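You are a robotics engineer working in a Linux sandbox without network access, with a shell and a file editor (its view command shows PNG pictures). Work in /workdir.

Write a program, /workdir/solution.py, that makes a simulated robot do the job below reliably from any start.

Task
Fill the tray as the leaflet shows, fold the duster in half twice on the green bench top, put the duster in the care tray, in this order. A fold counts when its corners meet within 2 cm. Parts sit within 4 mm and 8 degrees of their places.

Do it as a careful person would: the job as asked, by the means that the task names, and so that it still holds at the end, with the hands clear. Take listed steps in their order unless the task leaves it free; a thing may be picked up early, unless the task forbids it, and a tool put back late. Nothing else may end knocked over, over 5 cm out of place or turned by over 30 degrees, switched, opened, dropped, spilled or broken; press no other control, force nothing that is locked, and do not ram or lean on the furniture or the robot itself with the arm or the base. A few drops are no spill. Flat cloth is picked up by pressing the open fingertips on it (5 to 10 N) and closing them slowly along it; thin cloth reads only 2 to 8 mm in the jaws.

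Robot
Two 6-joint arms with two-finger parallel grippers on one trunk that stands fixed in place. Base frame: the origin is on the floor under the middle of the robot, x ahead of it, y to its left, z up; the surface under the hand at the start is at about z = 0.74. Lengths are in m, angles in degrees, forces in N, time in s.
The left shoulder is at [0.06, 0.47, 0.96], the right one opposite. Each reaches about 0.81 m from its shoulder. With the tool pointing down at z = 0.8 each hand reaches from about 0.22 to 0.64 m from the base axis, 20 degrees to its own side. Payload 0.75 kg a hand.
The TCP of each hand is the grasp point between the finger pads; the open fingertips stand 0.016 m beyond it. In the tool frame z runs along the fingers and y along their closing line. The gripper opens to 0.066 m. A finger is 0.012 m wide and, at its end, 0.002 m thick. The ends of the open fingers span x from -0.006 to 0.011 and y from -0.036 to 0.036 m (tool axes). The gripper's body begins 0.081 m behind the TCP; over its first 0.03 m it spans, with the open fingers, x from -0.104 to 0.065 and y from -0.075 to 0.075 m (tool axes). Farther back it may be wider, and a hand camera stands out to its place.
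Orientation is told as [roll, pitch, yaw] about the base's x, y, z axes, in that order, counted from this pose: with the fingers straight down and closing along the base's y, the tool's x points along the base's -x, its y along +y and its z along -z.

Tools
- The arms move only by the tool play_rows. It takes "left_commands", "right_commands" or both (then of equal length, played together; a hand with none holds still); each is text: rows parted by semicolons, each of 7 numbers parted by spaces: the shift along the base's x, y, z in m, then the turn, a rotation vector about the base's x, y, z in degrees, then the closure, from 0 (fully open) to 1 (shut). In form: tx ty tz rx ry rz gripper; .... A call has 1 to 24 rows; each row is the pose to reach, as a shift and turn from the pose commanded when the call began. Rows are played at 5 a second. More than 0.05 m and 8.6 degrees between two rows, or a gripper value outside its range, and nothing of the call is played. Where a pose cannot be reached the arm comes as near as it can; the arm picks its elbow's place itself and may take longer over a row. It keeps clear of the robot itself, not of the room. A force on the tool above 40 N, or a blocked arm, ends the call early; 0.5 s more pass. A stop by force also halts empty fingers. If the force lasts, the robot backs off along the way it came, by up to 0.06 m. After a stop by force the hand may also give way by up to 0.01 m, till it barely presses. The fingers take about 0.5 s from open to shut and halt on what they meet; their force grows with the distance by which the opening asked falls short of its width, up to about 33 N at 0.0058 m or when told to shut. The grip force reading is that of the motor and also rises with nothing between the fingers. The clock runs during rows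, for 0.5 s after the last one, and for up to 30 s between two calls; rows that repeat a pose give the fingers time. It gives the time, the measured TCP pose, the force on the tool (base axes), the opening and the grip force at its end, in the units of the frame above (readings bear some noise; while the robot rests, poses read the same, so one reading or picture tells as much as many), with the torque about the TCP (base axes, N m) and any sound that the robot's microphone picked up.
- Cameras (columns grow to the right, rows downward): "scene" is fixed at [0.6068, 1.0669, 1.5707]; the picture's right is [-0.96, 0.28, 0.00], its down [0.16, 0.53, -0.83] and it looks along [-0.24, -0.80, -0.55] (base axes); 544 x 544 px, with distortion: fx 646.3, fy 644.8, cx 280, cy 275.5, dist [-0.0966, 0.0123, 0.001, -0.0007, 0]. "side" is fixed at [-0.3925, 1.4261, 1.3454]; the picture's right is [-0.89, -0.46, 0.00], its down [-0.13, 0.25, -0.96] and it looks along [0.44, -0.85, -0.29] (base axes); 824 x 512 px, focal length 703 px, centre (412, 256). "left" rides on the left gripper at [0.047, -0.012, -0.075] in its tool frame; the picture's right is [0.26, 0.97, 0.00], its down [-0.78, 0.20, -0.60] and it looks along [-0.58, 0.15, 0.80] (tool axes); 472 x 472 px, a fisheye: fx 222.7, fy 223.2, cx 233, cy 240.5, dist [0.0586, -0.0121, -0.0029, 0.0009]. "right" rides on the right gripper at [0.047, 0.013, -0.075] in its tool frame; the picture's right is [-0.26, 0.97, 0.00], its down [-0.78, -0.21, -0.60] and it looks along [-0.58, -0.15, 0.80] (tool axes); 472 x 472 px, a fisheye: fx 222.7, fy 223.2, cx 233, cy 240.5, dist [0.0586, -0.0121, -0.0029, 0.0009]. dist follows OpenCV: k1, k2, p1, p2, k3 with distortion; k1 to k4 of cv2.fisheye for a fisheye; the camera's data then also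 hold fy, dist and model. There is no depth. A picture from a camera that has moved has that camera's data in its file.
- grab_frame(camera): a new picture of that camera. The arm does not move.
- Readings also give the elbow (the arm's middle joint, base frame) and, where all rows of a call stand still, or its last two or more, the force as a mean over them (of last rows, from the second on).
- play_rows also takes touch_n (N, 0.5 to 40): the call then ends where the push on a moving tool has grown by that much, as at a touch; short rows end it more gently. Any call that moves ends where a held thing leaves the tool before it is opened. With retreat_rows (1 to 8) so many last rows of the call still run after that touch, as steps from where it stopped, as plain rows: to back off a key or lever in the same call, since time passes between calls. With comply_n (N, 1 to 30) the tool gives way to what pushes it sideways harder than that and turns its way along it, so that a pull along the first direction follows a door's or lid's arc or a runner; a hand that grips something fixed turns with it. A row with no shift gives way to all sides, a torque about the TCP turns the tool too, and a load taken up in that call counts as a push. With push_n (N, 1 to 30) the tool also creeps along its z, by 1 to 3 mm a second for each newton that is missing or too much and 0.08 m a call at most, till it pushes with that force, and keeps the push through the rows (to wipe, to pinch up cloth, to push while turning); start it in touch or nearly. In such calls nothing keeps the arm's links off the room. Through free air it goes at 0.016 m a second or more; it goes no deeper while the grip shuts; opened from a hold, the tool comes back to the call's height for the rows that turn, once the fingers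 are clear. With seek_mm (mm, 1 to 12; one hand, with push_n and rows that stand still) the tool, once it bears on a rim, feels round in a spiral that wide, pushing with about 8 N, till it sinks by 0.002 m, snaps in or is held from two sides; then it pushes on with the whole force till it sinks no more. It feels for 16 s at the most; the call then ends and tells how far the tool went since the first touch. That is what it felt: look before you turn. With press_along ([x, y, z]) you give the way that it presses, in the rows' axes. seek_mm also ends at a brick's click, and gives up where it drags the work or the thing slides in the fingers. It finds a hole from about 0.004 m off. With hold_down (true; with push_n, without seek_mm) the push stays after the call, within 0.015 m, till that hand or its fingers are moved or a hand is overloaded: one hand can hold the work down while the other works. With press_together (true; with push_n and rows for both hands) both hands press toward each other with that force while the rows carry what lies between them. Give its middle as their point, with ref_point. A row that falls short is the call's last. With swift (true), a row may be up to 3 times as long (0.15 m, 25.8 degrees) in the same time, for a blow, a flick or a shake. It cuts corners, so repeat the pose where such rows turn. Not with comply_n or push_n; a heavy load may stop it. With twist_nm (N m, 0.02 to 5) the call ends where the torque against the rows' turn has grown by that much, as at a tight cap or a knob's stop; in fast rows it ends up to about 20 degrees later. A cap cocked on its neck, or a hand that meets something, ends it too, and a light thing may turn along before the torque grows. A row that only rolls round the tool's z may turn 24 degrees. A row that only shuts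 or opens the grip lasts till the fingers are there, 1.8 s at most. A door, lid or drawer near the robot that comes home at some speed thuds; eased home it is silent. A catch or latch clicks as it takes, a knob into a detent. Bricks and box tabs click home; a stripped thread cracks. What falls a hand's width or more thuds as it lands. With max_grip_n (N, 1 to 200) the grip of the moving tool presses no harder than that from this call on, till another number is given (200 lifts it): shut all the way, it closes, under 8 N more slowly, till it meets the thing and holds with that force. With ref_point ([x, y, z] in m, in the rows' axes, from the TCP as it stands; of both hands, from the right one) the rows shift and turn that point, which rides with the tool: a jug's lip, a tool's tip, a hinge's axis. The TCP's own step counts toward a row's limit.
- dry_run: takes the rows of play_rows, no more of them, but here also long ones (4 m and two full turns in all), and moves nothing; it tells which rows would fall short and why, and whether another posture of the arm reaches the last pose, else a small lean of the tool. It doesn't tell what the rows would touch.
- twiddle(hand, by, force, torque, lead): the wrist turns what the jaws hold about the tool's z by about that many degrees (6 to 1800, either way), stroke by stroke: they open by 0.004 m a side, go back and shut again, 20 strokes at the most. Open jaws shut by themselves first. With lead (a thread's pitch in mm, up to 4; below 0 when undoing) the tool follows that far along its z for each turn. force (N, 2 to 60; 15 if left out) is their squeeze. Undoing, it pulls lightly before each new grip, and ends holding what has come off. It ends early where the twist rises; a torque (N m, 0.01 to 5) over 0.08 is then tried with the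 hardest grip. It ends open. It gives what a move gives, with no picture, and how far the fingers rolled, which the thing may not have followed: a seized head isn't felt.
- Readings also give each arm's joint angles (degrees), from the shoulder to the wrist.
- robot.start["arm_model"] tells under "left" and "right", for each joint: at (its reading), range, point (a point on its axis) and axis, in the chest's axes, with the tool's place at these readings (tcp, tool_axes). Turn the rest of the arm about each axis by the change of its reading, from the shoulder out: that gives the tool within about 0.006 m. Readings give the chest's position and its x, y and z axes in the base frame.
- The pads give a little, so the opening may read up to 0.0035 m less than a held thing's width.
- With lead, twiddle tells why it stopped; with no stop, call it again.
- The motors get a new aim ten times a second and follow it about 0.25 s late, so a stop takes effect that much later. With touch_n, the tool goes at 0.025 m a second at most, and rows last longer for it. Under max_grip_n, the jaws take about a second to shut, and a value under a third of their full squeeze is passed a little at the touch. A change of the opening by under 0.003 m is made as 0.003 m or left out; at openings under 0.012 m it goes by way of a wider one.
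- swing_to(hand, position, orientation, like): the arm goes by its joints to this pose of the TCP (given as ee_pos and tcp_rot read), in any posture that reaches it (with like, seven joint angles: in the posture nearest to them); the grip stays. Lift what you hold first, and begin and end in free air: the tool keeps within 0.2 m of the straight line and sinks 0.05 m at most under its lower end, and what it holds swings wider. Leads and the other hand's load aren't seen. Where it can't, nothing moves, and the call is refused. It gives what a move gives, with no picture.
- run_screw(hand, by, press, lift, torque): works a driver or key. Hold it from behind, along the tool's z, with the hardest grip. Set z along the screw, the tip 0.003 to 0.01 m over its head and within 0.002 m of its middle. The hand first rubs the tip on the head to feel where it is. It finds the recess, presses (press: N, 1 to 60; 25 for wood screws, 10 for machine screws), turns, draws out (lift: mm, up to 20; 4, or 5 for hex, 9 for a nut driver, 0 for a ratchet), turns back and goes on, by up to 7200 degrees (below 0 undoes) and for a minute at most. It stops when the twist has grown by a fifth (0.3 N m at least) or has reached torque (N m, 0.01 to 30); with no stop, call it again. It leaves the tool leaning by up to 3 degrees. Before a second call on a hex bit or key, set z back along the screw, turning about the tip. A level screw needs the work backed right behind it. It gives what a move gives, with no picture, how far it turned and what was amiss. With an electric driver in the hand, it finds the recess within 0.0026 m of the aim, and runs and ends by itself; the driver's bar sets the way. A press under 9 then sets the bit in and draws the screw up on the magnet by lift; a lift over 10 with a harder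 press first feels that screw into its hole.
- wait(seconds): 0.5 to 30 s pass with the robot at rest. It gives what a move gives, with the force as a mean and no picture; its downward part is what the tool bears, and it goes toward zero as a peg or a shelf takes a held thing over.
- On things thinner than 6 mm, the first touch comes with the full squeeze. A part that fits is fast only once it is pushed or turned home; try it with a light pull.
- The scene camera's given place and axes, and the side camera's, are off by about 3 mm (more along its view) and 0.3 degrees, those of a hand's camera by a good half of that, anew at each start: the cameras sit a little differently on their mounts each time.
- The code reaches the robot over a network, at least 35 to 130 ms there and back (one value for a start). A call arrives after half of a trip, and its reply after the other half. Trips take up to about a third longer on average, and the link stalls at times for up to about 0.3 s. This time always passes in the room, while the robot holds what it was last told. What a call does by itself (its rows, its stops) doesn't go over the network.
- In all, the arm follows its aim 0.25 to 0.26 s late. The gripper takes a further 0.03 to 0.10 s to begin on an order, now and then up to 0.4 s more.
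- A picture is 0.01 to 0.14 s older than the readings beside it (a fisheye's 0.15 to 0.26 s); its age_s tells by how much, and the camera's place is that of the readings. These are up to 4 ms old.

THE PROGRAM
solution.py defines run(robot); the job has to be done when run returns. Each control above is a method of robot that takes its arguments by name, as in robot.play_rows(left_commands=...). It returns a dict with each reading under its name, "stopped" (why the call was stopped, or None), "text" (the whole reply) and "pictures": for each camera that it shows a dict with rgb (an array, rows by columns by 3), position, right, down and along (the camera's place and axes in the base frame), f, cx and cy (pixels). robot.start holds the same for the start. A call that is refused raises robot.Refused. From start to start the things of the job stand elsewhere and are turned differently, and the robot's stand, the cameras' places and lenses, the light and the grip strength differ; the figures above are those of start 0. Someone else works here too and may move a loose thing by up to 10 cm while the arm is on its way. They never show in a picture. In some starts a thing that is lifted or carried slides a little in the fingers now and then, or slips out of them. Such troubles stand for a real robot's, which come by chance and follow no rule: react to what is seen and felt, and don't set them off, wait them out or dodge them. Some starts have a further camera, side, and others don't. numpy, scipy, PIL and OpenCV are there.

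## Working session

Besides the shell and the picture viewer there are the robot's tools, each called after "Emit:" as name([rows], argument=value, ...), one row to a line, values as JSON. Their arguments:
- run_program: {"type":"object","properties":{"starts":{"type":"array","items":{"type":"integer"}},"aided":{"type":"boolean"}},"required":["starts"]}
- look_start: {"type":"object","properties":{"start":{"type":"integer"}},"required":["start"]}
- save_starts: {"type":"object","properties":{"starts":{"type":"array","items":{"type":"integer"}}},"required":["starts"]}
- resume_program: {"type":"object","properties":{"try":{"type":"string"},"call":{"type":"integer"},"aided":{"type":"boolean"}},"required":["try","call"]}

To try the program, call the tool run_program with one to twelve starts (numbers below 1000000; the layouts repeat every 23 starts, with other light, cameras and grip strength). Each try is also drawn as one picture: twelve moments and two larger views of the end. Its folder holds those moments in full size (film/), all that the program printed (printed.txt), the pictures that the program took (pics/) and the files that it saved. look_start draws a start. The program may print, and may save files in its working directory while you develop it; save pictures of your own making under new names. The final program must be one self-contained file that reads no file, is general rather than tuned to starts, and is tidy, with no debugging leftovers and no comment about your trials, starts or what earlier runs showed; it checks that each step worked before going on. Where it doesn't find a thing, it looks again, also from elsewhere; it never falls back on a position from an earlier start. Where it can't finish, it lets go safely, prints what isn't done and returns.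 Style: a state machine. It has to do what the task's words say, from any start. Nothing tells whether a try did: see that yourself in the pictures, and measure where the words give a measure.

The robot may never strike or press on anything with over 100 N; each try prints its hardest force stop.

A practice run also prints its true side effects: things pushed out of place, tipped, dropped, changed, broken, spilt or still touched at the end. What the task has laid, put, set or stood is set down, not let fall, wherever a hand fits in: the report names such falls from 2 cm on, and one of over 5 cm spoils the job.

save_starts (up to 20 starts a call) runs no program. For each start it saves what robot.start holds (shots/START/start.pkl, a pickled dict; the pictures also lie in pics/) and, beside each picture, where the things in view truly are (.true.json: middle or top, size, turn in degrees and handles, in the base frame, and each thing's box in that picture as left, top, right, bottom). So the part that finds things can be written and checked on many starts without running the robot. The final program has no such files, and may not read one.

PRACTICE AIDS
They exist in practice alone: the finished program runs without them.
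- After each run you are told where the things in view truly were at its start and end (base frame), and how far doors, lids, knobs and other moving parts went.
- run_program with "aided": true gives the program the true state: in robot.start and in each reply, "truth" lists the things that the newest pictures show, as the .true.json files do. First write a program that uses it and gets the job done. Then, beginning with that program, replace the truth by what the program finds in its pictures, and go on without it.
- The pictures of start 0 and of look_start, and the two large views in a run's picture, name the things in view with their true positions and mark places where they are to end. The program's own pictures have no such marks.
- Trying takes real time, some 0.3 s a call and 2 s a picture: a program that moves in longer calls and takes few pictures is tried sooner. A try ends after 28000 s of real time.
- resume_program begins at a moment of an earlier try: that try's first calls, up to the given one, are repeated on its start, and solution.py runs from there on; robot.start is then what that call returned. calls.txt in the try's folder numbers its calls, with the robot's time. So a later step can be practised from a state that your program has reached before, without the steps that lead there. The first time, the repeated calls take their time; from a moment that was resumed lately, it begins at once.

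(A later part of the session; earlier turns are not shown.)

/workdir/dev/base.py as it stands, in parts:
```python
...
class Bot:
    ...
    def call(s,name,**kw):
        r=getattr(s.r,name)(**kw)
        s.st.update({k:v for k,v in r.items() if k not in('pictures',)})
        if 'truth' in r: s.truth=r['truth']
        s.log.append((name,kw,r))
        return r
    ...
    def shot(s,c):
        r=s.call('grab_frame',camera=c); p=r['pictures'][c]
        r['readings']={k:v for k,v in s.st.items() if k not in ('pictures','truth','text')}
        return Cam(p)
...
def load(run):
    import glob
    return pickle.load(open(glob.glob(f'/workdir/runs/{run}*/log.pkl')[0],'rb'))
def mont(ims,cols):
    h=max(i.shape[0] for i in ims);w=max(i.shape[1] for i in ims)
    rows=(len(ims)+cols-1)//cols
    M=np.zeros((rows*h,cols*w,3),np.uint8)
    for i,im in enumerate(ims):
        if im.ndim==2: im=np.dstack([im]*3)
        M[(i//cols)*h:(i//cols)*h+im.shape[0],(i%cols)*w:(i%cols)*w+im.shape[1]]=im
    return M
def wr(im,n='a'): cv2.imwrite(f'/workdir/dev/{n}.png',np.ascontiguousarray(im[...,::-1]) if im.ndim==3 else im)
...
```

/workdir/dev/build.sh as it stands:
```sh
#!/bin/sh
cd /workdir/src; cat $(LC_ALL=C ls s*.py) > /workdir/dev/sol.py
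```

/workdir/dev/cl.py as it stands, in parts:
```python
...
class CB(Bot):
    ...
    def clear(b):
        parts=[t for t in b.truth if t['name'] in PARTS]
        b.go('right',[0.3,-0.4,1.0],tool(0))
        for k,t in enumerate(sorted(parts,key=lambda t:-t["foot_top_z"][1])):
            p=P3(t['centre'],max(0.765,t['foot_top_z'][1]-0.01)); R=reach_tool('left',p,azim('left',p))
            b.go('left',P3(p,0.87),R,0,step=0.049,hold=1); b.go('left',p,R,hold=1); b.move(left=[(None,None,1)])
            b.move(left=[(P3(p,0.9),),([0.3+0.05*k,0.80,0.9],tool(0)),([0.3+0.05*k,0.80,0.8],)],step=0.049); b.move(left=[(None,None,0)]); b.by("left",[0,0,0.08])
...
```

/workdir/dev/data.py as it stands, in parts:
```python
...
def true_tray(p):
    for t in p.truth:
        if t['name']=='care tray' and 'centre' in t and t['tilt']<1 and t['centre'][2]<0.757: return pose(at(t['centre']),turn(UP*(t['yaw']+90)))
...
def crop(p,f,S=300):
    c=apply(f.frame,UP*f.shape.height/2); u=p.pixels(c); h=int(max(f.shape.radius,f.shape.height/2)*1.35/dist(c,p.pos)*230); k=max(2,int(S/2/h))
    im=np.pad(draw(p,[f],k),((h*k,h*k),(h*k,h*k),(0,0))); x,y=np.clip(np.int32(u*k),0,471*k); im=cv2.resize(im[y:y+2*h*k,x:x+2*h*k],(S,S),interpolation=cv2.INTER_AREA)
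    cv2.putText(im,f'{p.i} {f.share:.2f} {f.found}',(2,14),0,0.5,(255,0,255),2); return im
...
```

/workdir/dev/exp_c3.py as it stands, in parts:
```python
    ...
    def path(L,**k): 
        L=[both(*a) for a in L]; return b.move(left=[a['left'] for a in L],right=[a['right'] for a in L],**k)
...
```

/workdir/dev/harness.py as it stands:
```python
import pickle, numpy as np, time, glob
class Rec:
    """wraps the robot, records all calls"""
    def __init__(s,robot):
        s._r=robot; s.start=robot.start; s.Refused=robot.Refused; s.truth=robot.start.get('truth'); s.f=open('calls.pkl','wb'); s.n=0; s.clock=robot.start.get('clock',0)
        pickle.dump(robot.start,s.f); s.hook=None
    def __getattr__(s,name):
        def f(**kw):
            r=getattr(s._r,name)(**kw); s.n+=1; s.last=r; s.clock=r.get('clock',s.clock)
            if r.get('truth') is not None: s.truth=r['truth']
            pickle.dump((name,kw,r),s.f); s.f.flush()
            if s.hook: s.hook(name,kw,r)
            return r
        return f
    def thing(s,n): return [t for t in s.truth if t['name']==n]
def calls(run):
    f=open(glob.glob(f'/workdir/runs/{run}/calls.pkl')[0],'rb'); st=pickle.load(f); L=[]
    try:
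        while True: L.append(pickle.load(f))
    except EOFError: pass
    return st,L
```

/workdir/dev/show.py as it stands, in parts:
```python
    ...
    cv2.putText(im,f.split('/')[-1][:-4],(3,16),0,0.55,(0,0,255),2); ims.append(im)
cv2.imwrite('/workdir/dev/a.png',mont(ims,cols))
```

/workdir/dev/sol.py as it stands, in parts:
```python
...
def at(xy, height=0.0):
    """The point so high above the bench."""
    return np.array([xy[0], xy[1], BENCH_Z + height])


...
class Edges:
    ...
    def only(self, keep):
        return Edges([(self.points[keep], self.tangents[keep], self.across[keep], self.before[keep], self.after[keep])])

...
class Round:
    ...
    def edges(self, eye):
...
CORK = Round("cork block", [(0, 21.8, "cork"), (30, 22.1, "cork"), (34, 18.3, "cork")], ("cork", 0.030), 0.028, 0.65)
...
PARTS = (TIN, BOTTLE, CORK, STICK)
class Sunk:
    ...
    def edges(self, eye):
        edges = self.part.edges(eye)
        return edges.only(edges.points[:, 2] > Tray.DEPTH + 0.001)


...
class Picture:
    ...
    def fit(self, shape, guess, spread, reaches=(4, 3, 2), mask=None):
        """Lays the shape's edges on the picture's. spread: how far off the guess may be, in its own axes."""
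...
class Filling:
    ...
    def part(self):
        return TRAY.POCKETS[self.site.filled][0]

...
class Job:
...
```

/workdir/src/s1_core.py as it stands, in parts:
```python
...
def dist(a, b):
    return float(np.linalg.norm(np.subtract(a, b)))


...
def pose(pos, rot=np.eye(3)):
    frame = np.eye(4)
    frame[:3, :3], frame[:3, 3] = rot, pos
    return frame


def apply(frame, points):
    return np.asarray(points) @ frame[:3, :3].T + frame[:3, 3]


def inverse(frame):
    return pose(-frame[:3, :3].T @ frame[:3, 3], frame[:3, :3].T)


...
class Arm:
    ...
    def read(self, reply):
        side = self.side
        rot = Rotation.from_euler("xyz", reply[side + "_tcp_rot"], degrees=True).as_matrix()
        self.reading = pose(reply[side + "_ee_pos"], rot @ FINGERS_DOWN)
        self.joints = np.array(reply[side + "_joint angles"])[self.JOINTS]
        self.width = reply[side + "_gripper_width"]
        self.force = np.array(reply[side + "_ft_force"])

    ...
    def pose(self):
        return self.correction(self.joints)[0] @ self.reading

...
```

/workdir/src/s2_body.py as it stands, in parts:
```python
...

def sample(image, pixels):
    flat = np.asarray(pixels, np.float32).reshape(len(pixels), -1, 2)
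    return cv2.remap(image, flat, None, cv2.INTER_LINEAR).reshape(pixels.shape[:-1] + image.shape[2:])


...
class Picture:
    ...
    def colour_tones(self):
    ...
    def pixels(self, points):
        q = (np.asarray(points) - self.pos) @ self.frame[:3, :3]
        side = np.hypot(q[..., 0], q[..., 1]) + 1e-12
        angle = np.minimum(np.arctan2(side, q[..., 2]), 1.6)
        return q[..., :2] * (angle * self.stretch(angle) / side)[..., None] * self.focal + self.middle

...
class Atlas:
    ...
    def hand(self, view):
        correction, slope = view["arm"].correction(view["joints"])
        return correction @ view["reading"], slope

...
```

```bash
cd /workdir/runs && cut -c1-150 011_start1/log.txt | head -70; echo; grep -n -B12 -A3 -m1 SETBACK 011_start0/log.txt | cut -c1-150; echo; tail -12 011_start11/log.txt | cut -c1-150
```

```text
0 0 SURVEY
28 42 CHOOSE
30 44 PICK
36 54    come_down [-0.  -0.4 -0.3  0.2  0.1  0. ]
40 59    see_load [  1.3  -0.9  27.4   0.5 -15.6  -0. ]
40 59 RELAY
42 63    see_load [  1.2  -0.9  27.7   0.5 -15.7  -0. ]
44 67      stop stopped in row 5 (left hand): the force on the tool changed by as much as was asked; the commanded pose now li
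48 71 CHOOSE
50 76 PICK
56 86    come_down [-0.5  0.2  0.1  0.3  0.3 -0. ]
60 91    see_load [ 3.  -0.  28.3  0.1 -0.   0.1]
60 91 INSERT
63 97    see_load [ 3.2  0.9 28.7  0.1 -0.4  0.1]
65 103    come_down [ 0.5 -0.3  0.2  0.2 -0.  -0.2]
66 103    see_load [ 3.2  1.4 28.6  0.1 -0.6  0.1]
67 104      stop stopped in row 6 (right hand): the force on the tool changed by as much as was asked; the commanded pose now l
70 109 CHECK
72 112    is_seated True
72 112 CHOOSE
74 115 PICK
79 121    come_down [-0.   1.5  1.3 -0.4  0.1  0. ]
83 127    see_load [  4.5  -0.1  43.9  -0.  -14.8   0.2]
83 127 RELAY
85 132    see_load [  4.7  -0.6  43.8   0.1 -14.8   0.2]
87 136      stop stopped in row 6 (left hand): the force on the tool changed by as much as was asked; the commanded pose now li
88 137      stop stopped in row 4 (left hand): the force on the tool changed by as much as was asked; the commanded pose now li
92 142 CHOOSE
94 146 PICK
99 154    come_down [-0.2  0.6 -0.4 -0.3 -0.4 -0. ]
103 160    see_load [ 2.8 -0.  48.5  0.2 -0.1  0. ]
103 160 INSERT
106 166    see_load [ 3.3  0.4 53.1  0.1 -0.4  0. ]
109 174    come_down [ 0.6  0.5 -0.2  0.1 -0.1  0.1]
110 174    see_load [ 3.4  0.4 53.   0.1 -0.3  0. ]
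113 182    come_down [-0.8  0.4 -1.   0.1  0.1 -0.3]
114 182    see_load [ 3.   0.4 53.6  0.1 -0.8  0. ]
118 188 CHECK
120 189    is_seated True
120 189 CHOOSE
122 192 PICK
128 202    come_down [ 0.3 -0.3  0.3  0.1 -0.3 -0. ]
132 207    see_load [ -1.   -0.8  28.8   0.3 -19.4  -0.7]
132 207 RELAY
134 212    see_load [ -1.8  -1.2  32.5   0.4 -22.9  -0.7]
136 216      stop stopped in row 6 (left hand): the force on the tool changed by as much as was asked; the commanded pose now li
140 220 CHOOSE
142 224 PICK
149 238    come_down [-0.1 -0.7 -0.8 -0.2 -0.3  0.1]
153 242    see_load [ 2.9 -0.5 27.1  0.1  0.3 -0.2]
153 242 INSERT
156 248    see_load [ 2.9  0.  27.7  0.1  1.4 -0.2]
158 254    come_down [-0.5 -0.8 -0.5  0.1  0.2 -0.1]
159 254    see_load [ 2.7  0.2 27.2  0.   1.3 -0.2]
160 256      stop stopped in row 6 (right hand): the force on the tool changed by as much as was asked; the commanded pose now l
163 260 CHECK
165 262    is_seated True
165 262 CHOOSE
167 265 PICK
173 276    come_down [-0.3  0.4  0.5 -0.2  0.1 -0.2]
177 280    see_load [  3.6  -0.6  39.5   0.4 -15.    0. ]
177 280 RELAY
179 283    see_load [  3.7  -0.8  39.6   0.4 -15.3  -0. ]
181 286      stop stopped in row 7 (left hand): the force on the tool changed by as much as was asked; the commanded pose now li
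185 291 CHOOSE
187 295 PICK
194 308    come_down [-0.7  1.  -0.5 -0.  -0.1  0. ]
198 313    see_load [ 2.7  0.2 41.8  0.  -0.6 -0. ]
198 313 INSERT
201 319    see_load [ 3.8  0.7 40.4 -0.1 -0.5 -0. ]

95-254 408 INSERT
96-257 412    see_load [ 1.8  0.1 37.9  0.  -0.2 -0.1]
97-259 418    come_down [ 0.4  0.2  0.1 -0.1  0.1  0.1]
98-260 418    see_load [ 2.2  0.1 37.2 -0.1 -0.1 -0.1]
99-262 420    see_load [-0.1  0.7 41.9 -0.2 -1.9 -0.1]
100-262 420 INSERT
101-265 424    see_load [ 0.5  0.7 40.4 -0.2 -0.9 -0.1]
102-268 432    come_down [-0.1  0.7 -0.2 -0.   0.   0.2]
103-269 432    see_load [ 1.   0.6 39.9 -0.2 -0.7 -0.1]
104-271 434    see_load [ 0.8  0.6 40.8 -0.2 -1.4 -0.1]
105-271 434 INSERT
106-272 436      stop stopped in row 7 (right hand): the held thing left the tool; the commanded pose is now the measured one
107:272 436 SETBACK stopped in row 7 (right hand): the held thing left the tool; the commanded pose is now the measured one
108-275 440 CHOOSE
109-275 440 SEARCH
110-297 471 SETBACK the filler stick was not found

305 340 CHOOSE
306 340 PICK
312 346 CHOOSE
313 346 PICK
319 351 CHOOSE
320 351 PICK
326 357 CHOOSE
327 357 PICK
333 363 CHOOSE
334 363 PICK
340 369 CHOOSE
341 369 END 2 25.662197882
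```

```bash
cd /workdir/runs && grep -n -A200 'cork block right' 011_start10/log.txt | head -60 | cut -c1-150; grep -c seek 011_*/log.txt; grep END 011_*/log.txt
```

```text
011_start0/log.txt:1
011_start1/log.txt:1
011_start10/log.txt:12
011_start11/log.txt:0
011_start0/log.txt:550 806 END 4 19.946294003
011_start1/log.txt:307 509 END 5 13.271107418
011_start10/log.txt:305 622 END 2 12.091668726
011_start11/log.txt:341 369 END 2 25.662197882
```

```bash
cd /workdir/runs && grep -n -B8 -A22 -m1 'seek' 011_start10/log.txt | cut -c1-130; grep -n -A14 -m3 'is_seated' 011_start11/log.txt | tail -16| cut -c1-130; ls 011_start10/pics | grep png | tr '\n' ' ' | cut -c1-900
```

```text
39-116 174 PICK
40-122 185    come_down [-1.   0.7  0.3  0.2 -0.1 -0.2]
41-126 190    see_load [-0.7 -0.3 23.  -0.   0.5  0.2]
42-126 190 INSERT
43-129 197    see_load [-1.5 -0.2 23.7  0.1  0.5  0.2]
44-131 202    come_down [-0.1  0.8 -1.3  0.1 -0.1  0.1]
45-132 202    see_load [-0.8  0.2 23.2  0.1  1.   0.2]
46-133 204      stop stopped in row 5 (right hand): the force on the tool changed by as much as was asked; the commanded pose now 
47:134 221      seek [[0.0001, 0.0008, -0.0007]]
48-135 222 SETBACK the cork block did not go into its pocket
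49-136 223 INSERT
50-138 224    see_load [-1.7  0.1 23.9  0.5  1.3  0.2]
51-140 227    see_load [-0.5  0.1 24.2  0.6  2.   0.2]
52-140 227 INSERT
53-143 231    see_load [-1.4  0.  23.8  0.8  1.   0.2]
54-146 239    come_down [-0.   0.1 -0.6  0.  -0.1  0.2]
55-147 239    see_load [-0.8  0.1 23.2  0.8  1.3  0.2]
56-148 240      stop stopped in row 5 (right hand): the force on the tool changed by as much as was asked; the commanded pose now 
57-149 258      seek [[-0.0017, 0.0, 0.0001]]
58-150 259 SETBACK the cork block did not go into its pocket
59-151 260 INSERT
60-153 261    see_load [-1.4 -0.2 23.9  1.1  1.5  0.2]
61-155 263    see_load [-0.8  0.2 24.2  0.9  1.4  0.2]
62-155 263 INSERT
63-158 267    see_load [-1.4 -0.2 23.8  1.1  0.7  0.2]
64-160 273    come_down [ 0.1 -0.3 -0.3  0.1  0.1 -0.1]
65-161 273    see_load [ 3.1 -0.8 20.3  1.5 14.1  0.1]
66-162 274      stop stopped in row 5 (right hand): the force on the tool changed by as much as was asked; the commanded pose now 
67-163 292      seek [[-0.0003, 0.0008, 0.0001]]
68-164 293 SETBACK the cork block did not go into its pocket
69-165 294 INSERT
--
37:115 184    is_seated True
38-115 184 CHOOSE
39-117 187 PICK
40-123 193 CHOOSE
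41-124 193 PICK
42-130 199 CHOOSE
43-131 199 PICK
44-137 204 CHOOSE
45-138 204 PICK
46-144 210 CHOOSE
47-145 210 PICK
48-151 215 CHOOSE
49-152 215 PICK
50-158 221 CHOOSE
51-159 221 PICK
000_left.png 000_right.png 000_scene.png 000_side.png 004_left.png 005_left.png 007_left.png 010_left.png 012_left.png 015_left.png 017_left.png 021_right.png 022_right.png 025_right.png 027_right.png 030_right.png 032_right.png 035_right.png 040_left.png 042_left.png 049_left.png 052_left.png 059_left.png 064_right.png 067_right.png 074_right.png 078_right.png 082_right.png 089_right.png 094_left.png 096_left.png 102_left.png 104_left.png 111_left.png 116_right.png 118_right.png 126_right.png 129_right.png 133_right.png 140_right.png 143_right.png 145_right.png 152_right.png 156_right.png 159_right.png 166_right.png 168_right.png 171_right.png 176_right.png 183_right.png 185_right.png 188_right.png 192_right.png 199_right.png 201_right.png 204_right.png 207_right.png 215_right.png 217_right.png 220_right.png 225_right.png 232_right.png 234_right.png 237_right.png 240_right.png 242_right
```

```bash
cd /workdir/dev && cat > sh.py <<'E'
"""sh.py cols run:i,j,k ... -> a.png from calls.pkl (my call numbers)"""
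import sys,cv2,numpy as np,os
from harness import calls
from base import mont
cols=int(sys.argv[1]); S=1600//cols; ims=[]
for a in sys.argv[2:]:
    run,idx=a.split(':'); run=run if '_' in run else run.replace('s','_start'); L=None
    for i in eval('['+idx+']'):
        for j in ([i] if isinstance(i,int) else i):
            f=f'/workdir/runs/{run}/v/{j}.jpg'
            if os.path.exists(f): im=cv2.imread(f)
            else:
                L=L or calls(run)[1]
                if j>len(L) or L[j-1][0]!='grab_frame': continue
                im=list(L[j-1][2]['pictures'].values())[0]['rgb'][...,::-1]
            k=S/max(im.shape[:2]); im=cv2.resize(np.ascontiguousarray(im),None,fx=k,fy=k,interpolation=cv2.INTER_AREA if k<1 else cv2.INTER_CUBIC)
            cv2.putText(im,f'{run[4:]}:{j}',(3,16),0,0.55,(0,0,255),2); ims.append(im)
cv2.imwrite('/workdir/dev/a.png',mont(ims,cols))
E
python3 sh.py 4 '011s10:range(117,139)' '011s11:range(118,124)' '011s0:range(256,272)'
```

```text
(no output)
```

View /workdir/dev/a.png

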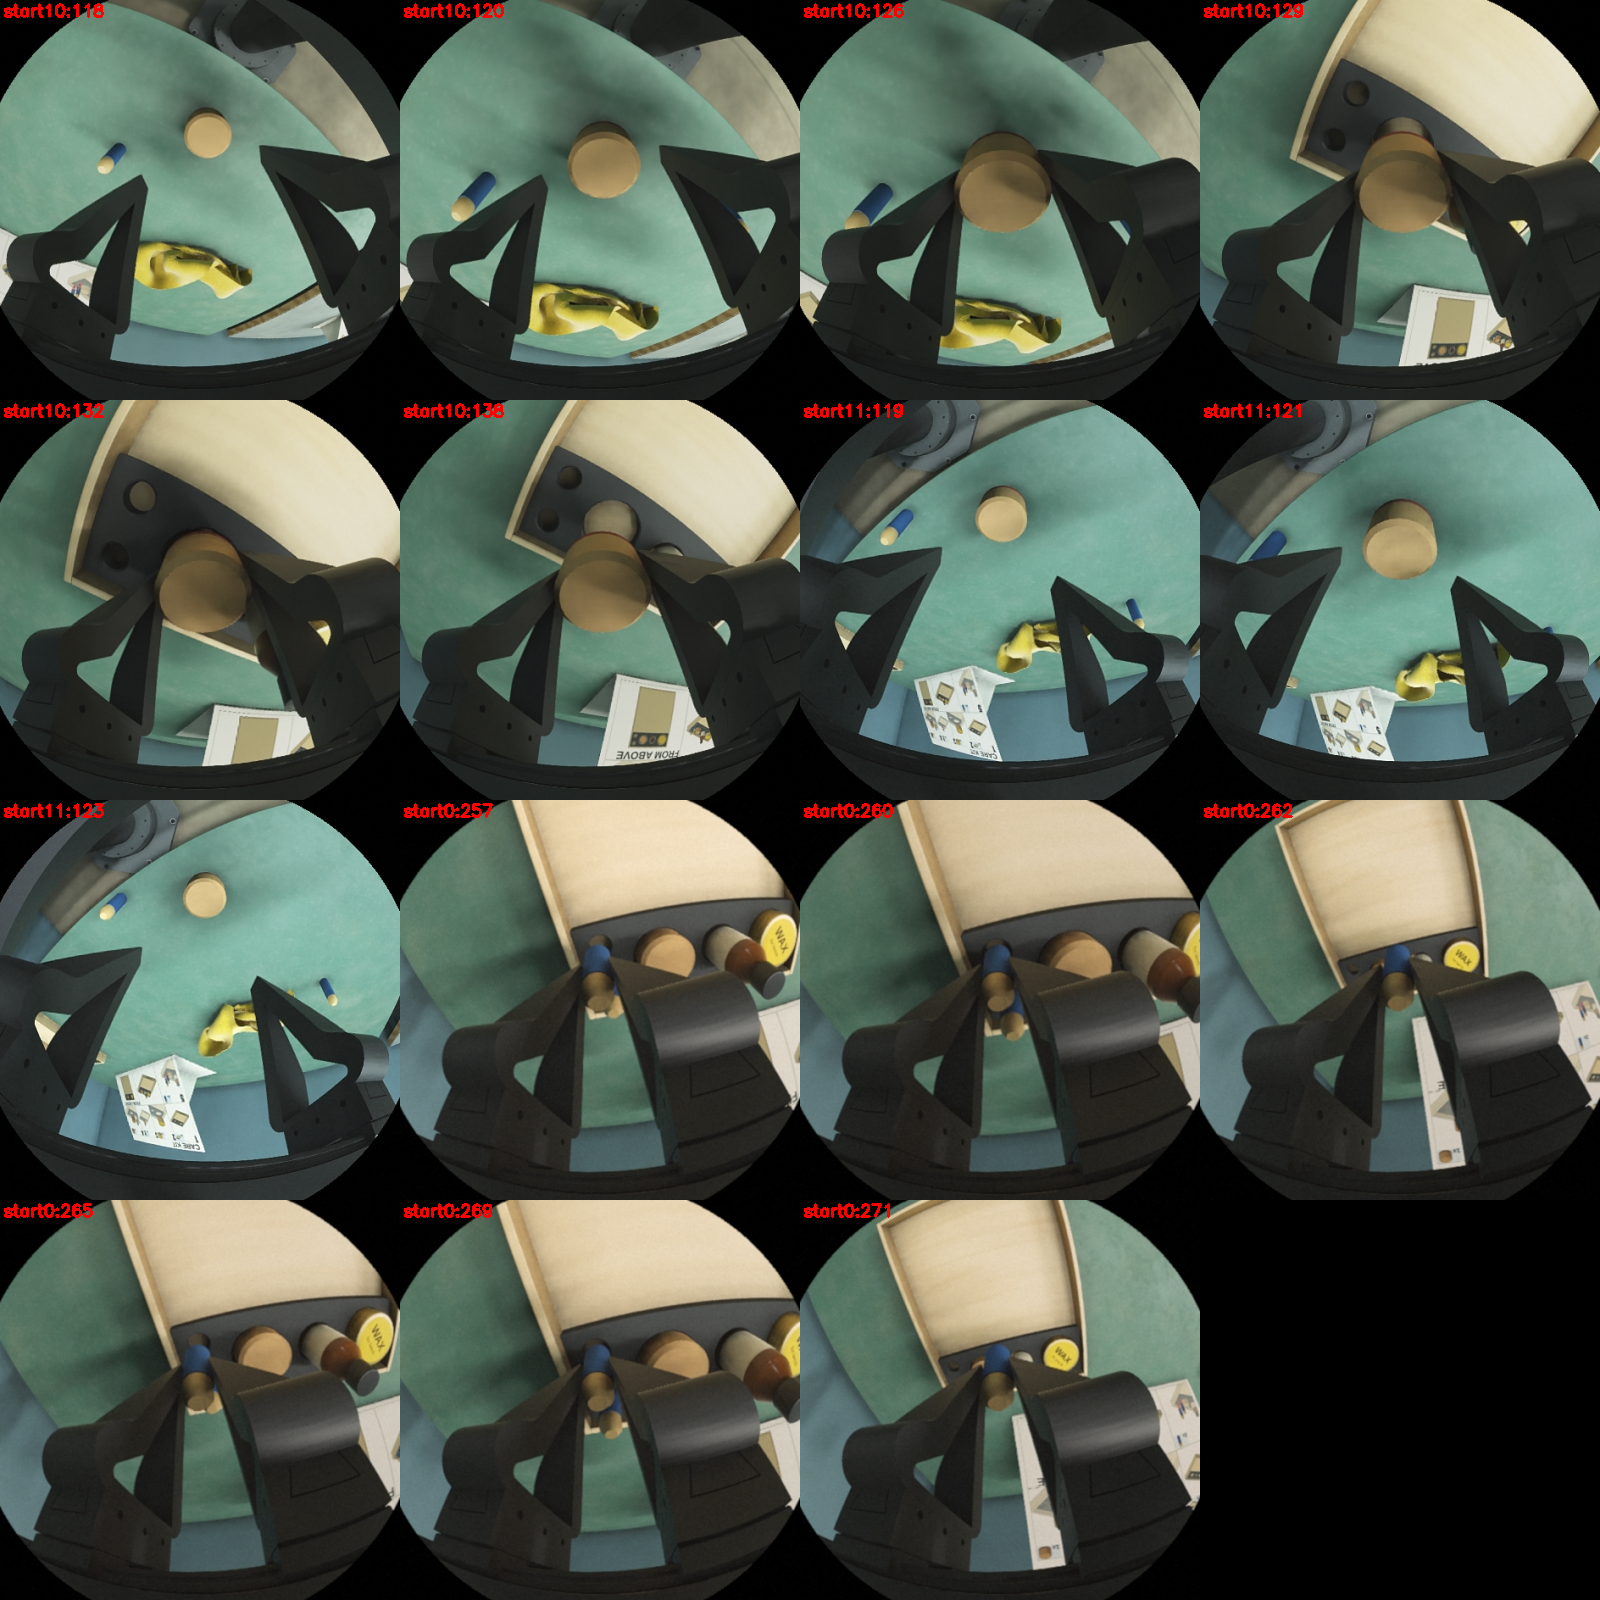

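```bash
cd /workdir/dev && cat > replay.py <<'E'
"""feeds a recorded run's pictures to a Site, with the load / filled state the run had"""
from data import *
import copy
class Stop(Exception): pass
class Replay:
    class Refused(Exception): pass
    def __init__(s,run): s.start,s.L=calls(run); s.n=0
    def __getattr__(s,name):
        def f(**kw):
            if s.n>=len(s.L) or s.L[s.n][0]!=name: raise Stop
            s.n+=1; return s.L[s.n-1][2]
        return f
def looks(run):
    """(picture, info) for each look of a replay"""
    r=Replay(run); job=Job(r); out=[]; site=job.site; f=site.look
    def look(arm,**k):
        p,seen=f(arm,**k); p.i=r.n; p.run=run; p.truth=r.L[r.n-1][2].get('truth'); p.maps={}
        p.load=site.load and site.load.arm is arm and (site.load.part.name,site.load.frame.copy()); p.filled=site.filled
        p.tray=site.tray and site.tray.frame.copy(); p.tray_seen=site.tray_seen; p.parts=[(m.shape.name,m.frame.copy()) for m in site.parts]; p.seen=[(m.shape.name,m.frame.copy()) for m in seen]
        q=copy.copy(p); q.arm=copy.copy(arm); q.rgb=np.uint8(q.rgb); q.tones=None; out.append(q)
        return p,seen
    site.look=look
    try: job.run()
    except Stop: pass
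    return out
def wake(q):
    p=copy.copy(q); p.arm=copy.copy(q.arm); p.rgb=np.float32(q.rgb); p.tones=p.colour_tones(); p.maps={}; p.open=p.clear.copy(); return p
BY={p.name:p for p in PARTS}
if __name__=='__main__':
    import sys
    for run in sys.argv[1:]:
        o=looks(run); pickle.dump(o,open(f'/tmp/{run}.pkl','wb')); print(run,len(o))
E
python3 replay.py 011_start0 011_start1 011_start10 011_start11 | grep start; cat > t14.py <<'E'
from replay import *
from base import wr,mont
ims=[]
for run,idx in (('011_start10',(120,126,132)),('011_start11',(119,121)),('011_start1',(126,132,156))):
    for q in pickle.load(open(f'/tmp/{run}.pkl','rb')):
        if q.i in idx:
            p=wake(q); fr=p.hand@p.load[1] if p.load else min([f for n,f in p.parts if n=='cork block'] or [pose(at(t['centre'])) for t in p.truth if 'cork' in t['name']],key=lambda f:dist(f[:3,3],p.pos))
            f=p.fit(CORK,fr,[0.002,0.002,0.002,1,1,0.01]); ims.append(crop(p,f,400)); f.shape=type('x',(),dict(height=0.034,radius=0.022,edges=lambda s,e:CORK.edges(e).only(slice(0,0))))(); ims.append(crop(p,f,400))
wr(mont(ims,4))
E
python3 t14.py
```

```text
011_start0 197
011_start1 84
011_start10 87
011_start11 130Traceback (most recent call last):
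  File "/workdir/dev/t14.py", line 8, in <module>
    f=p.fit(CORK,fr,[0.002,0.002,0.002,1,1,0.01]); ims.append(crop(p,f,400)); f.shape=type('x',(),dict(height=0.034,radius=0.022,edges=lambda s,e:CORK.edges(e).only(slice(0,0))))(); ims.append(crop(p,f,400))
                                                                                                                                                                                                 ~~~~^^^^^^^^^
  File "/workdir/dev/data.py", line 34, in crop
    im=np.pad(draw(p,[f],k),((h*k,h*k),(h*k,h*k),(0,0))); x,y=np.clip(np.int32(u*k),0,471*k); im=cv2.resize(im[y:y+2*h*k,x:x+2*h*k],(S,S),interpolation=cv2.INTER_AREA)
              ~~~~^^^^^^^^^
  File "/workdir/dev/data.py", line 27, in draw
    e=f.shape.edges(apply(inverse(f.frame),p.pos)).moved(f.frame); e=e.only(p.sees(e.points))
                                                                            ~~~~~~^^^^^^^^^^
  File "/workdir/dev/sol.py", line 511, in sees
    return sample(self.open, self.pixels(np.atleast_2d(points))) > 0
           ~~~~~~^^^^^^^^^^^^^^^^^^^^^^^^^^^^^^^^^^^^^^^^^^^^^^^
  File "/workdir/dev/sol.py", line 414, in sample
    flat = np.asarray(pixels, np.float32).reshape(len(pixels), -1, 2)
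ValueError: cannot reshape array of size 0 into shape (0,newaxis,2)
```

View /workdir/dev/a.png

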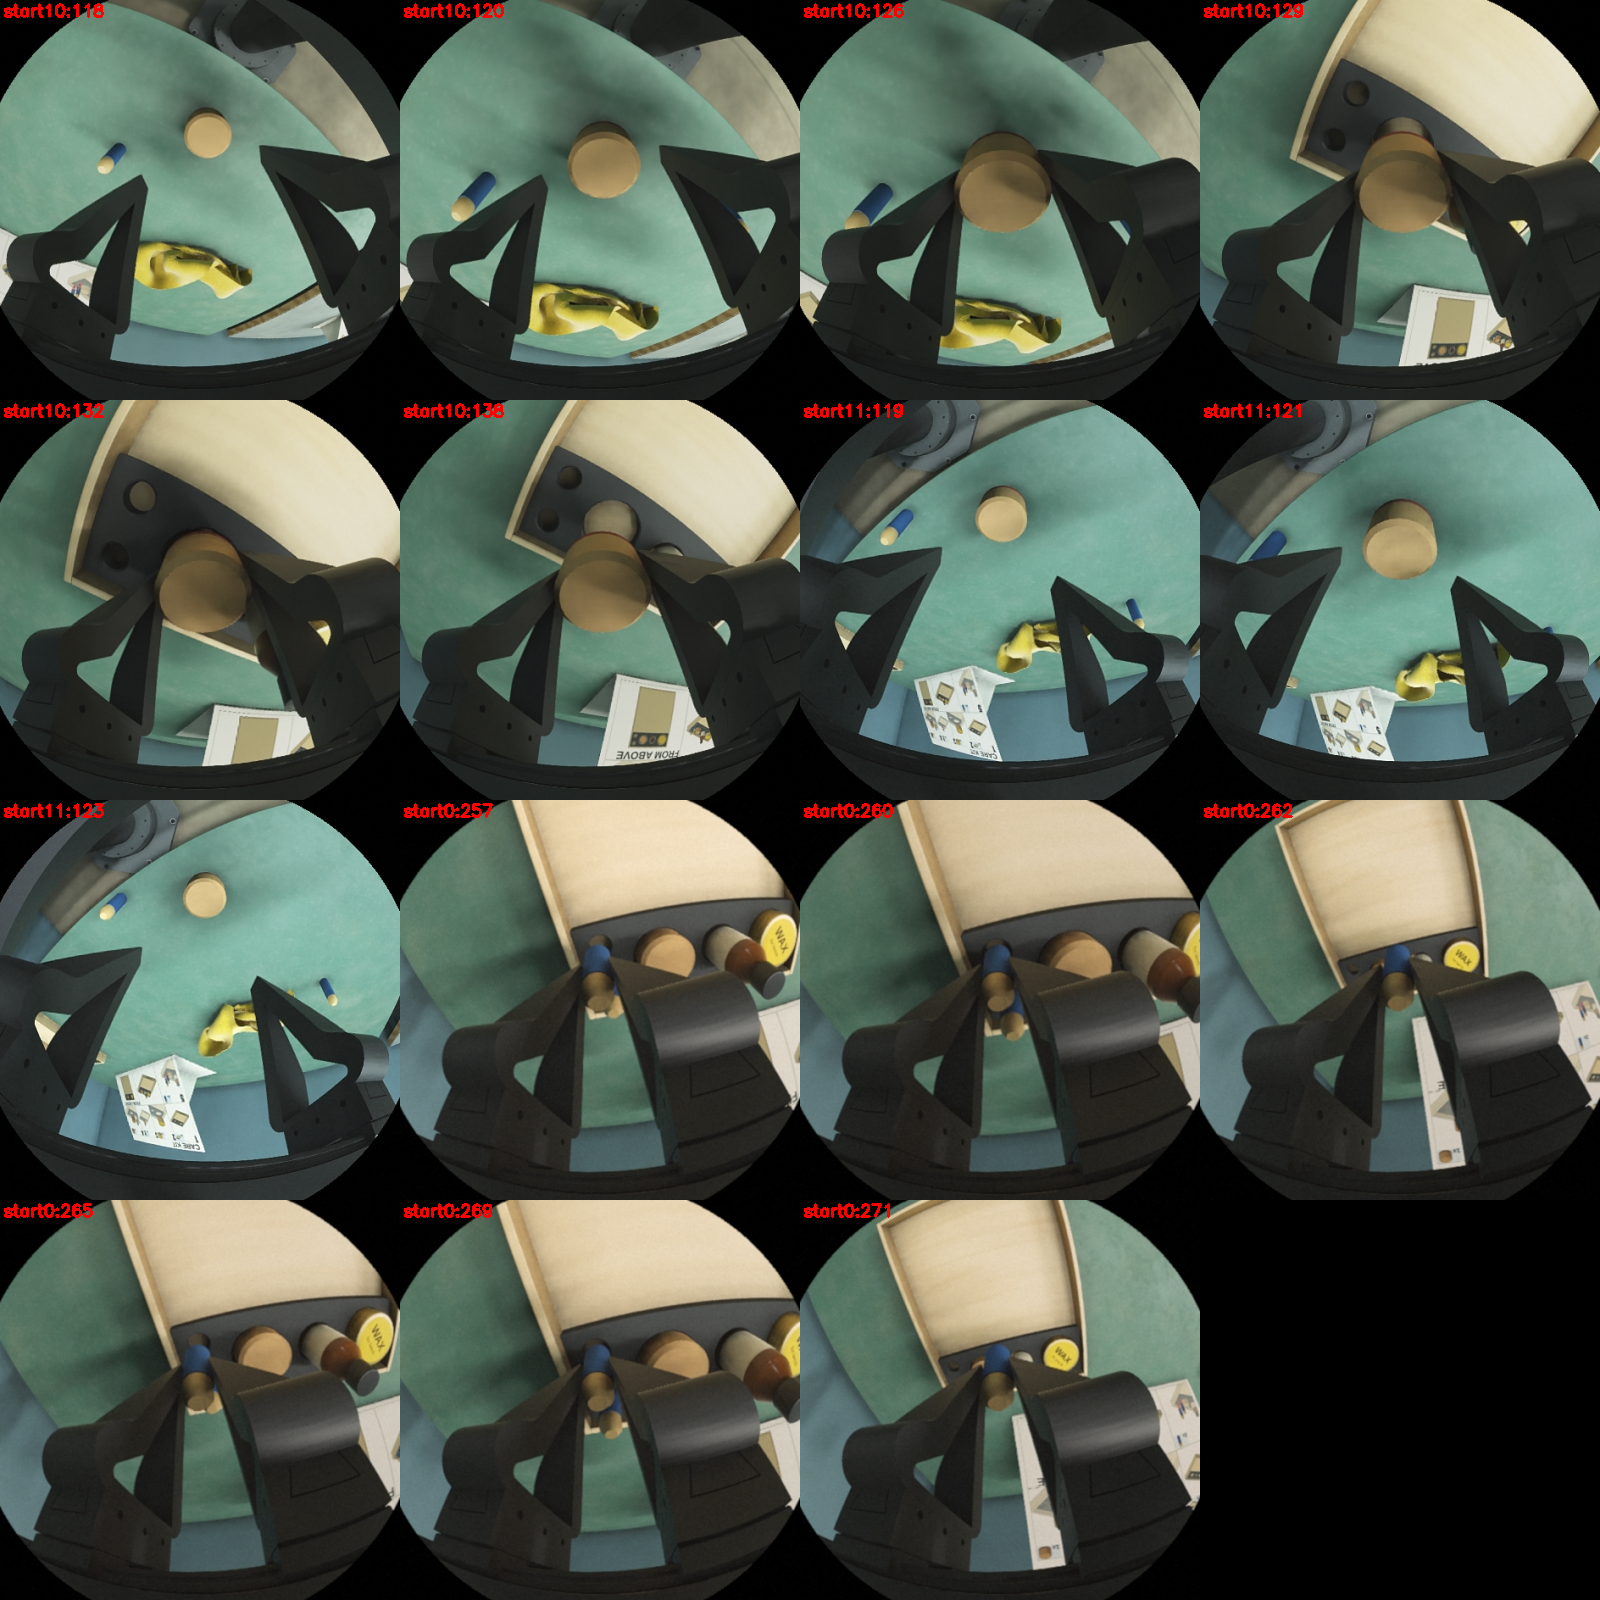

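```bash
cd /workdir && python3 - <<'E'
p='/workdir/src/s2_body.py'; s=open(p).read()
s=s.replace('''def sample(image, pixels):
''','''def sample(image, pixels):
    if not pixels.size:
        return np.zeros(pixels.shape[:-1] + image.shape[2:], image.dtype)
''')
open(p,'w').write(s)
E
cd dev && ./build.sh && python3 t14.py && python3 -c "
import cv2; im=cv2.imread('a.png'); cv2.imwrite('a.png',cv2.resize(im,None,fx=0.8,fy=0.8,interpolation=cv2.INTER_AREA))"
```

```text
(no output)
```

View /workdir/dev/a.png

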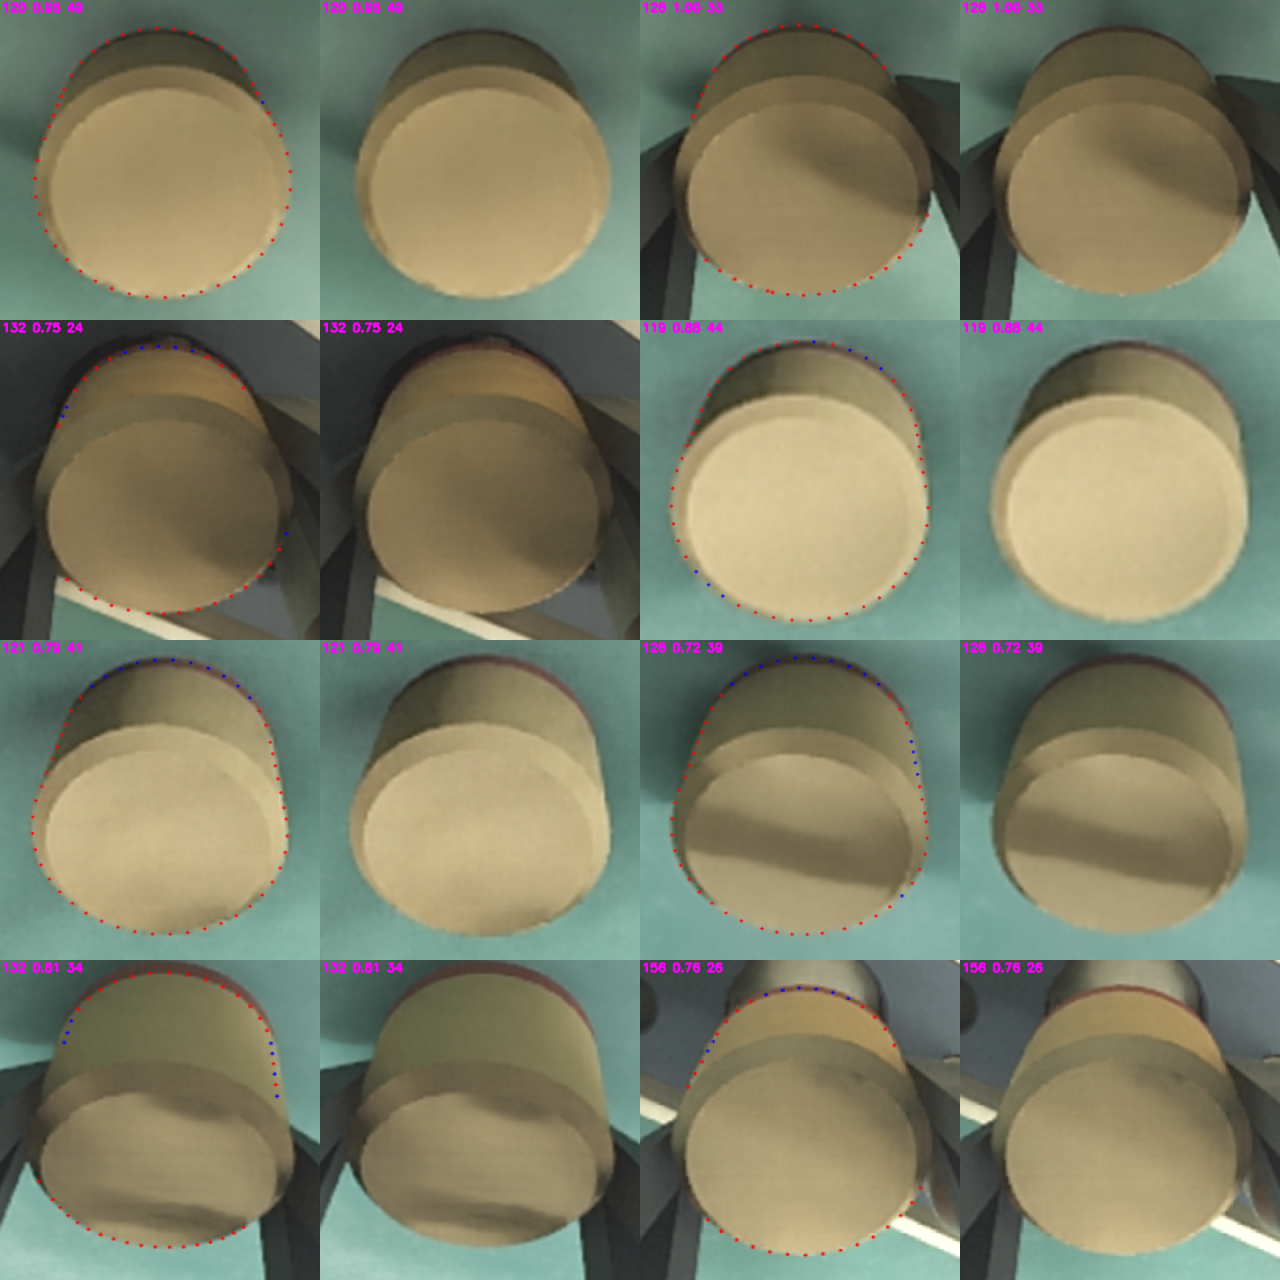

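```bash
cd /workdir/dev && cat > t15.py <<'E'
from replay import *
import sys
np.set_printoptions(precision=1,suppress=True,linewidth=200)
for run in sys.argv[1:]:
    n=0
    for q in pickle.load(open(f'/tmp/{run}.pkl','rb')):
        if not q.load or q.arm.side!='right': continue
        part=BY[q.load[0]]; fr=q.hand@q.load[1]; c=apply(fr,UP*part.height/2)
        t=[t for t in q.truth if NAME.get(t['name']) is part]
        if not t: continue
        t=min(t,key=lambda t:dist(t['centre'],c)); tt=true_tray(q); s=''
        if tt is not None and q.tray_seen is not None: s=(apply(inverse(q.tray_seen),c)-apply(inverse(tt),t['centre']))*1000
        n+=1
        if n<17: print(run[4:],q.i,part.name[:4],'hold',inverse(q.load[1])[:3,3]*1000,'abs err',(c-t['centre'])*1000,'rel err',s)
E
python3 t15.py 011_start0 011_start1 011_start10 011_start11
```

```text
start0 61 wax  hold [ 4.5  0.3 30. ] abs err [ 2.3 -2.1  1.1] rel err 
start0 64 wax  hold [ 3.1 -0.3 29.8] abs err [ 2.6 -3.6  0.8] rel err [0.3 0.  1. ]
start0 68 wax  hold [ 3.2 -0.1 29.7] abs err [ 1.7 -3.9  0.8] rel err [-0.5 -0.   1.8]
start0 106 oil  hold [ 2.6 -0.6 59.4] abs err [ 1.8 -2.2  0. ] rel err 
start0 109 oil  hold [ 1.8 -0.2 59.4] abs err [ 1.6 -3.6 -0.1] rel err [ 0.3  0.9 -0.3]
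start0 112 oil  hold [ 1.8 -0.2 59. ] abs err [ 1.7 -3.7  0.2] rel err [0.8 2.5 0.4]
start0 114 oil  hold [ 2.  -0.2 59.3] abs err [ 0.9 -3.3 -0.5] rel err [ 0.3  2.9 -0.6]
start0 153 cork hold [ 4.1 -0.  29.1] abs err [ 1.4 -1.8  0.5] rel err 
start0 156 cork hold [ 4.6  0.4 28.8] abs err [ 0.6 -2.6  0.4] rel err [0.1 0.3 0.2]
start0 159 cork hold [ 4.7  0.1 28.3] abs err [ 0.1 -2.   1.2] rel err [0.4 0.7 2.9]
start0 161 cork hold [ 4.2  0.6 28.5] abs err [ 0.2 -2.5  1.7] rel err [0.7 0.5 2.6]
start0 199 fill hold [ 1.5  0.2 38.8] abs err [ 1.5 -1.9 -0. ] rel err 
start0 202 fill hold [ 1.6  0.1 37.6] abs err [ 0.9 -3.   1. ] rel err [0.4 0.2 1.2]
start0 206 fill hold [ 2.3  0.2 36. ] abs err [-0.  -3.1  3.6] rel err [-0.5 -0.1  4.2]
start0 246 fill hold [ 2.3  0.4 40.1] abs err [ 1.6 -1.7 -0.1] rel err 
start0 249 fill hold [ 1.7  0.4 38.9] abs err [ 0.7 -2.8  1.2] rel err [-0.2 -0.7  0.4]
start1 60 wax  hold [ 3.  -0.  28.3] abs err [ 3.3 -0.9 -0. ] rel err 
start1 63 wax  hold [ 3.2  0.9 28.7] abs err [ 5.2 -2.   0.8] rel err [ 0.7 -1.   0.8]
start1 66 wax  hold [ 3.2  1.4 28.6] abs err [ 4.9 -1.3  1. ] rel err [ 0.6 -0.2  1.5]
start1 103 oil  hold [ 2.8 -0.  48.5] abs err [ 4.7 -1.2  0.4] rel err 
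start1 106 oil  hold [ 3.3  0.4 53.1] abs err [ 4.8 -2.1 -0.2] rel err [-0.4  1.1 -0.6]
start1 110 oil  hold [ 3.4  0.4 53. ] abs err [ 5.8 -2.1  0.2] rel err [ 0.3  2.8 -0.6]
start1 114 oil  hold [ 3.   0.4 53.6] abs err [ 5.  -2.1 -0.8] rel err [-0.4  2.6 -1.3]
start1 153 cork hold [ 2.9 -0.5 27.1] abs err [ 3.9 -0.8  1.6] rel err 
start1 156 cork hold [ 2.9  0.  27.7] abs err [ 4.5 -1.1  1. ] rel err [-0.5  0.7  1. ]
start1 159 cork hold [ 2.7  0.2 27.2] abs err [ 4.7 -1.8  1. ] rel err [0.  0.6 1.7]
start1 198 fill hold [ 2.7  0.2 41.8] abs err [ 4.4 -1.4 -0.5] rel err 
start1 201 fill hold [ 3.8  0.7 40.4] abs err [ 4.2 -2.2  1. ] rel err [-0.  -0.2  1.1]
start1 207 fill hold [ 4.1  0.8 39.6] abs err [ 4.2 -2.   2.2] rel err [0.6 0.3 1.8]
start1 210 fill hold [ 4.1  0.5 39.3] abs err [ 4.1 -1.5  2. ] rel err [0.3 0.7 1.4]
start1 248 fill hold [ 0.3  0.2 39.9] abs err [ 4.5 -1.7 -0.5] rel err 
start1 251 fill hold [ 1.5  0.9 38.8] abs err [ 4.9 -2.2  0.9] rel err [0.7 0.5 1.6]
start10 60 wax  hold [ 2.8 -0.2 27.6] abs err [ 7.2 -3.3  0.5] rel err 
start10 63 wax  hold [ 4.2  0.9 27.4] abs err [ 4.2 -6.   0.5] rel err [0.4 0.2 0.9]
start10 66 wax  hold [ 4.2  0.9 27.5] abs err [ 4.6 -5.8  0.3] rel err [0.3 0.2 0.9]
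start10 103 oil  hold [ 2.4 -0.4 47.4] abs err [ 6.6 -2.2  0.3] rel err 
start10 106 oil  hold [ 3.3  0.2 47.7] abs err [ 3.9 -5.6 -0.6] rel err [-0.4  1.6 -1.2]
start10 109 oil  hold [ 3.   0.2 47.5] abs err [ 3.2 -5.   0.1] rel err [-0.4  2.7  0.2]
start10 126 cork hold [-0.7 -0.3 23. ] abs err [ 5.8 -1.7  0.5] rel err 
start10 129 cork hold [-1.5 -0.2 23.7] abs err [ 3.7 -3.9  0.4] rel err [0.4 0.  0.5]
start10 132 cork hold [-0.8  0.2 23.2] abs err [ 3.2 -4.2  1.3] rel err [-0.1  0.4  1.8]
start10 138 cork hold [-1.7  0.1 23.9] abs err [ 3.8 -4.4  0.5] rel err 
start10 140 cork hold [-0.5  0.1 24.2] abs err [ 4.4 -5.2 -0.2] rel err [ 1.6 -0.7  0.2]
start10 143 cork hold [-1.4  0.  23.8] abs err [ 4.4 -4.4  1. ] rel err [1.8 0.1 1.5]
start10 147 cork hold [-0.8  0.1 23.2] abs err [ 3.2 -4.1  1.5] rel err [0.9 0.7 2.1]
start10 153 cork hold [-1.4 -0.2 23.9] abs err [ 3.1 -4.4  1. ] rel err 
start10 155 cork hold [-0.8  0.2 24.2] abs err [ 4.4 -4.8  0.6] rel err [1.  0.1 1. ]
start10 158 cork hold [-1.4 -0.2 23.8] abs err [ 3.5 -4.7  0.3] rel err [0.8 0.9 0.2]
start11 60 wax  hold [ 2.5  0.8 26.9] abs err [-1.9 -3.6  0.8] rel err 
start11 63 wax  hold [ 2.1 -0.8 26.8] abs err [-4.9 -5.6  0.6] rel err [ 0.7 -0.1  1. ]
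start11 66 wax  hold [ 2.3 -0.9 26.9] abs err [-5.6 -5.9  0.9] rel err [-0.  -0.2  2. ]
start11 103 oil  hold [ 0.4  0.7 40.2] abs err [-2.1 -3.4  1.1] rel err 
start11 106 oil  hold [ 0.  -0.3 39.9] abs err [-5.7 -5.8  0.3] rel err [ 0.7  1.1 -0.6]
start11 109 oil  hold [ 0.3 -0.4 40.3] abs err [-5.8 -5.1 -0.4] rel err [ 0.6  1.7 -0.7]
```

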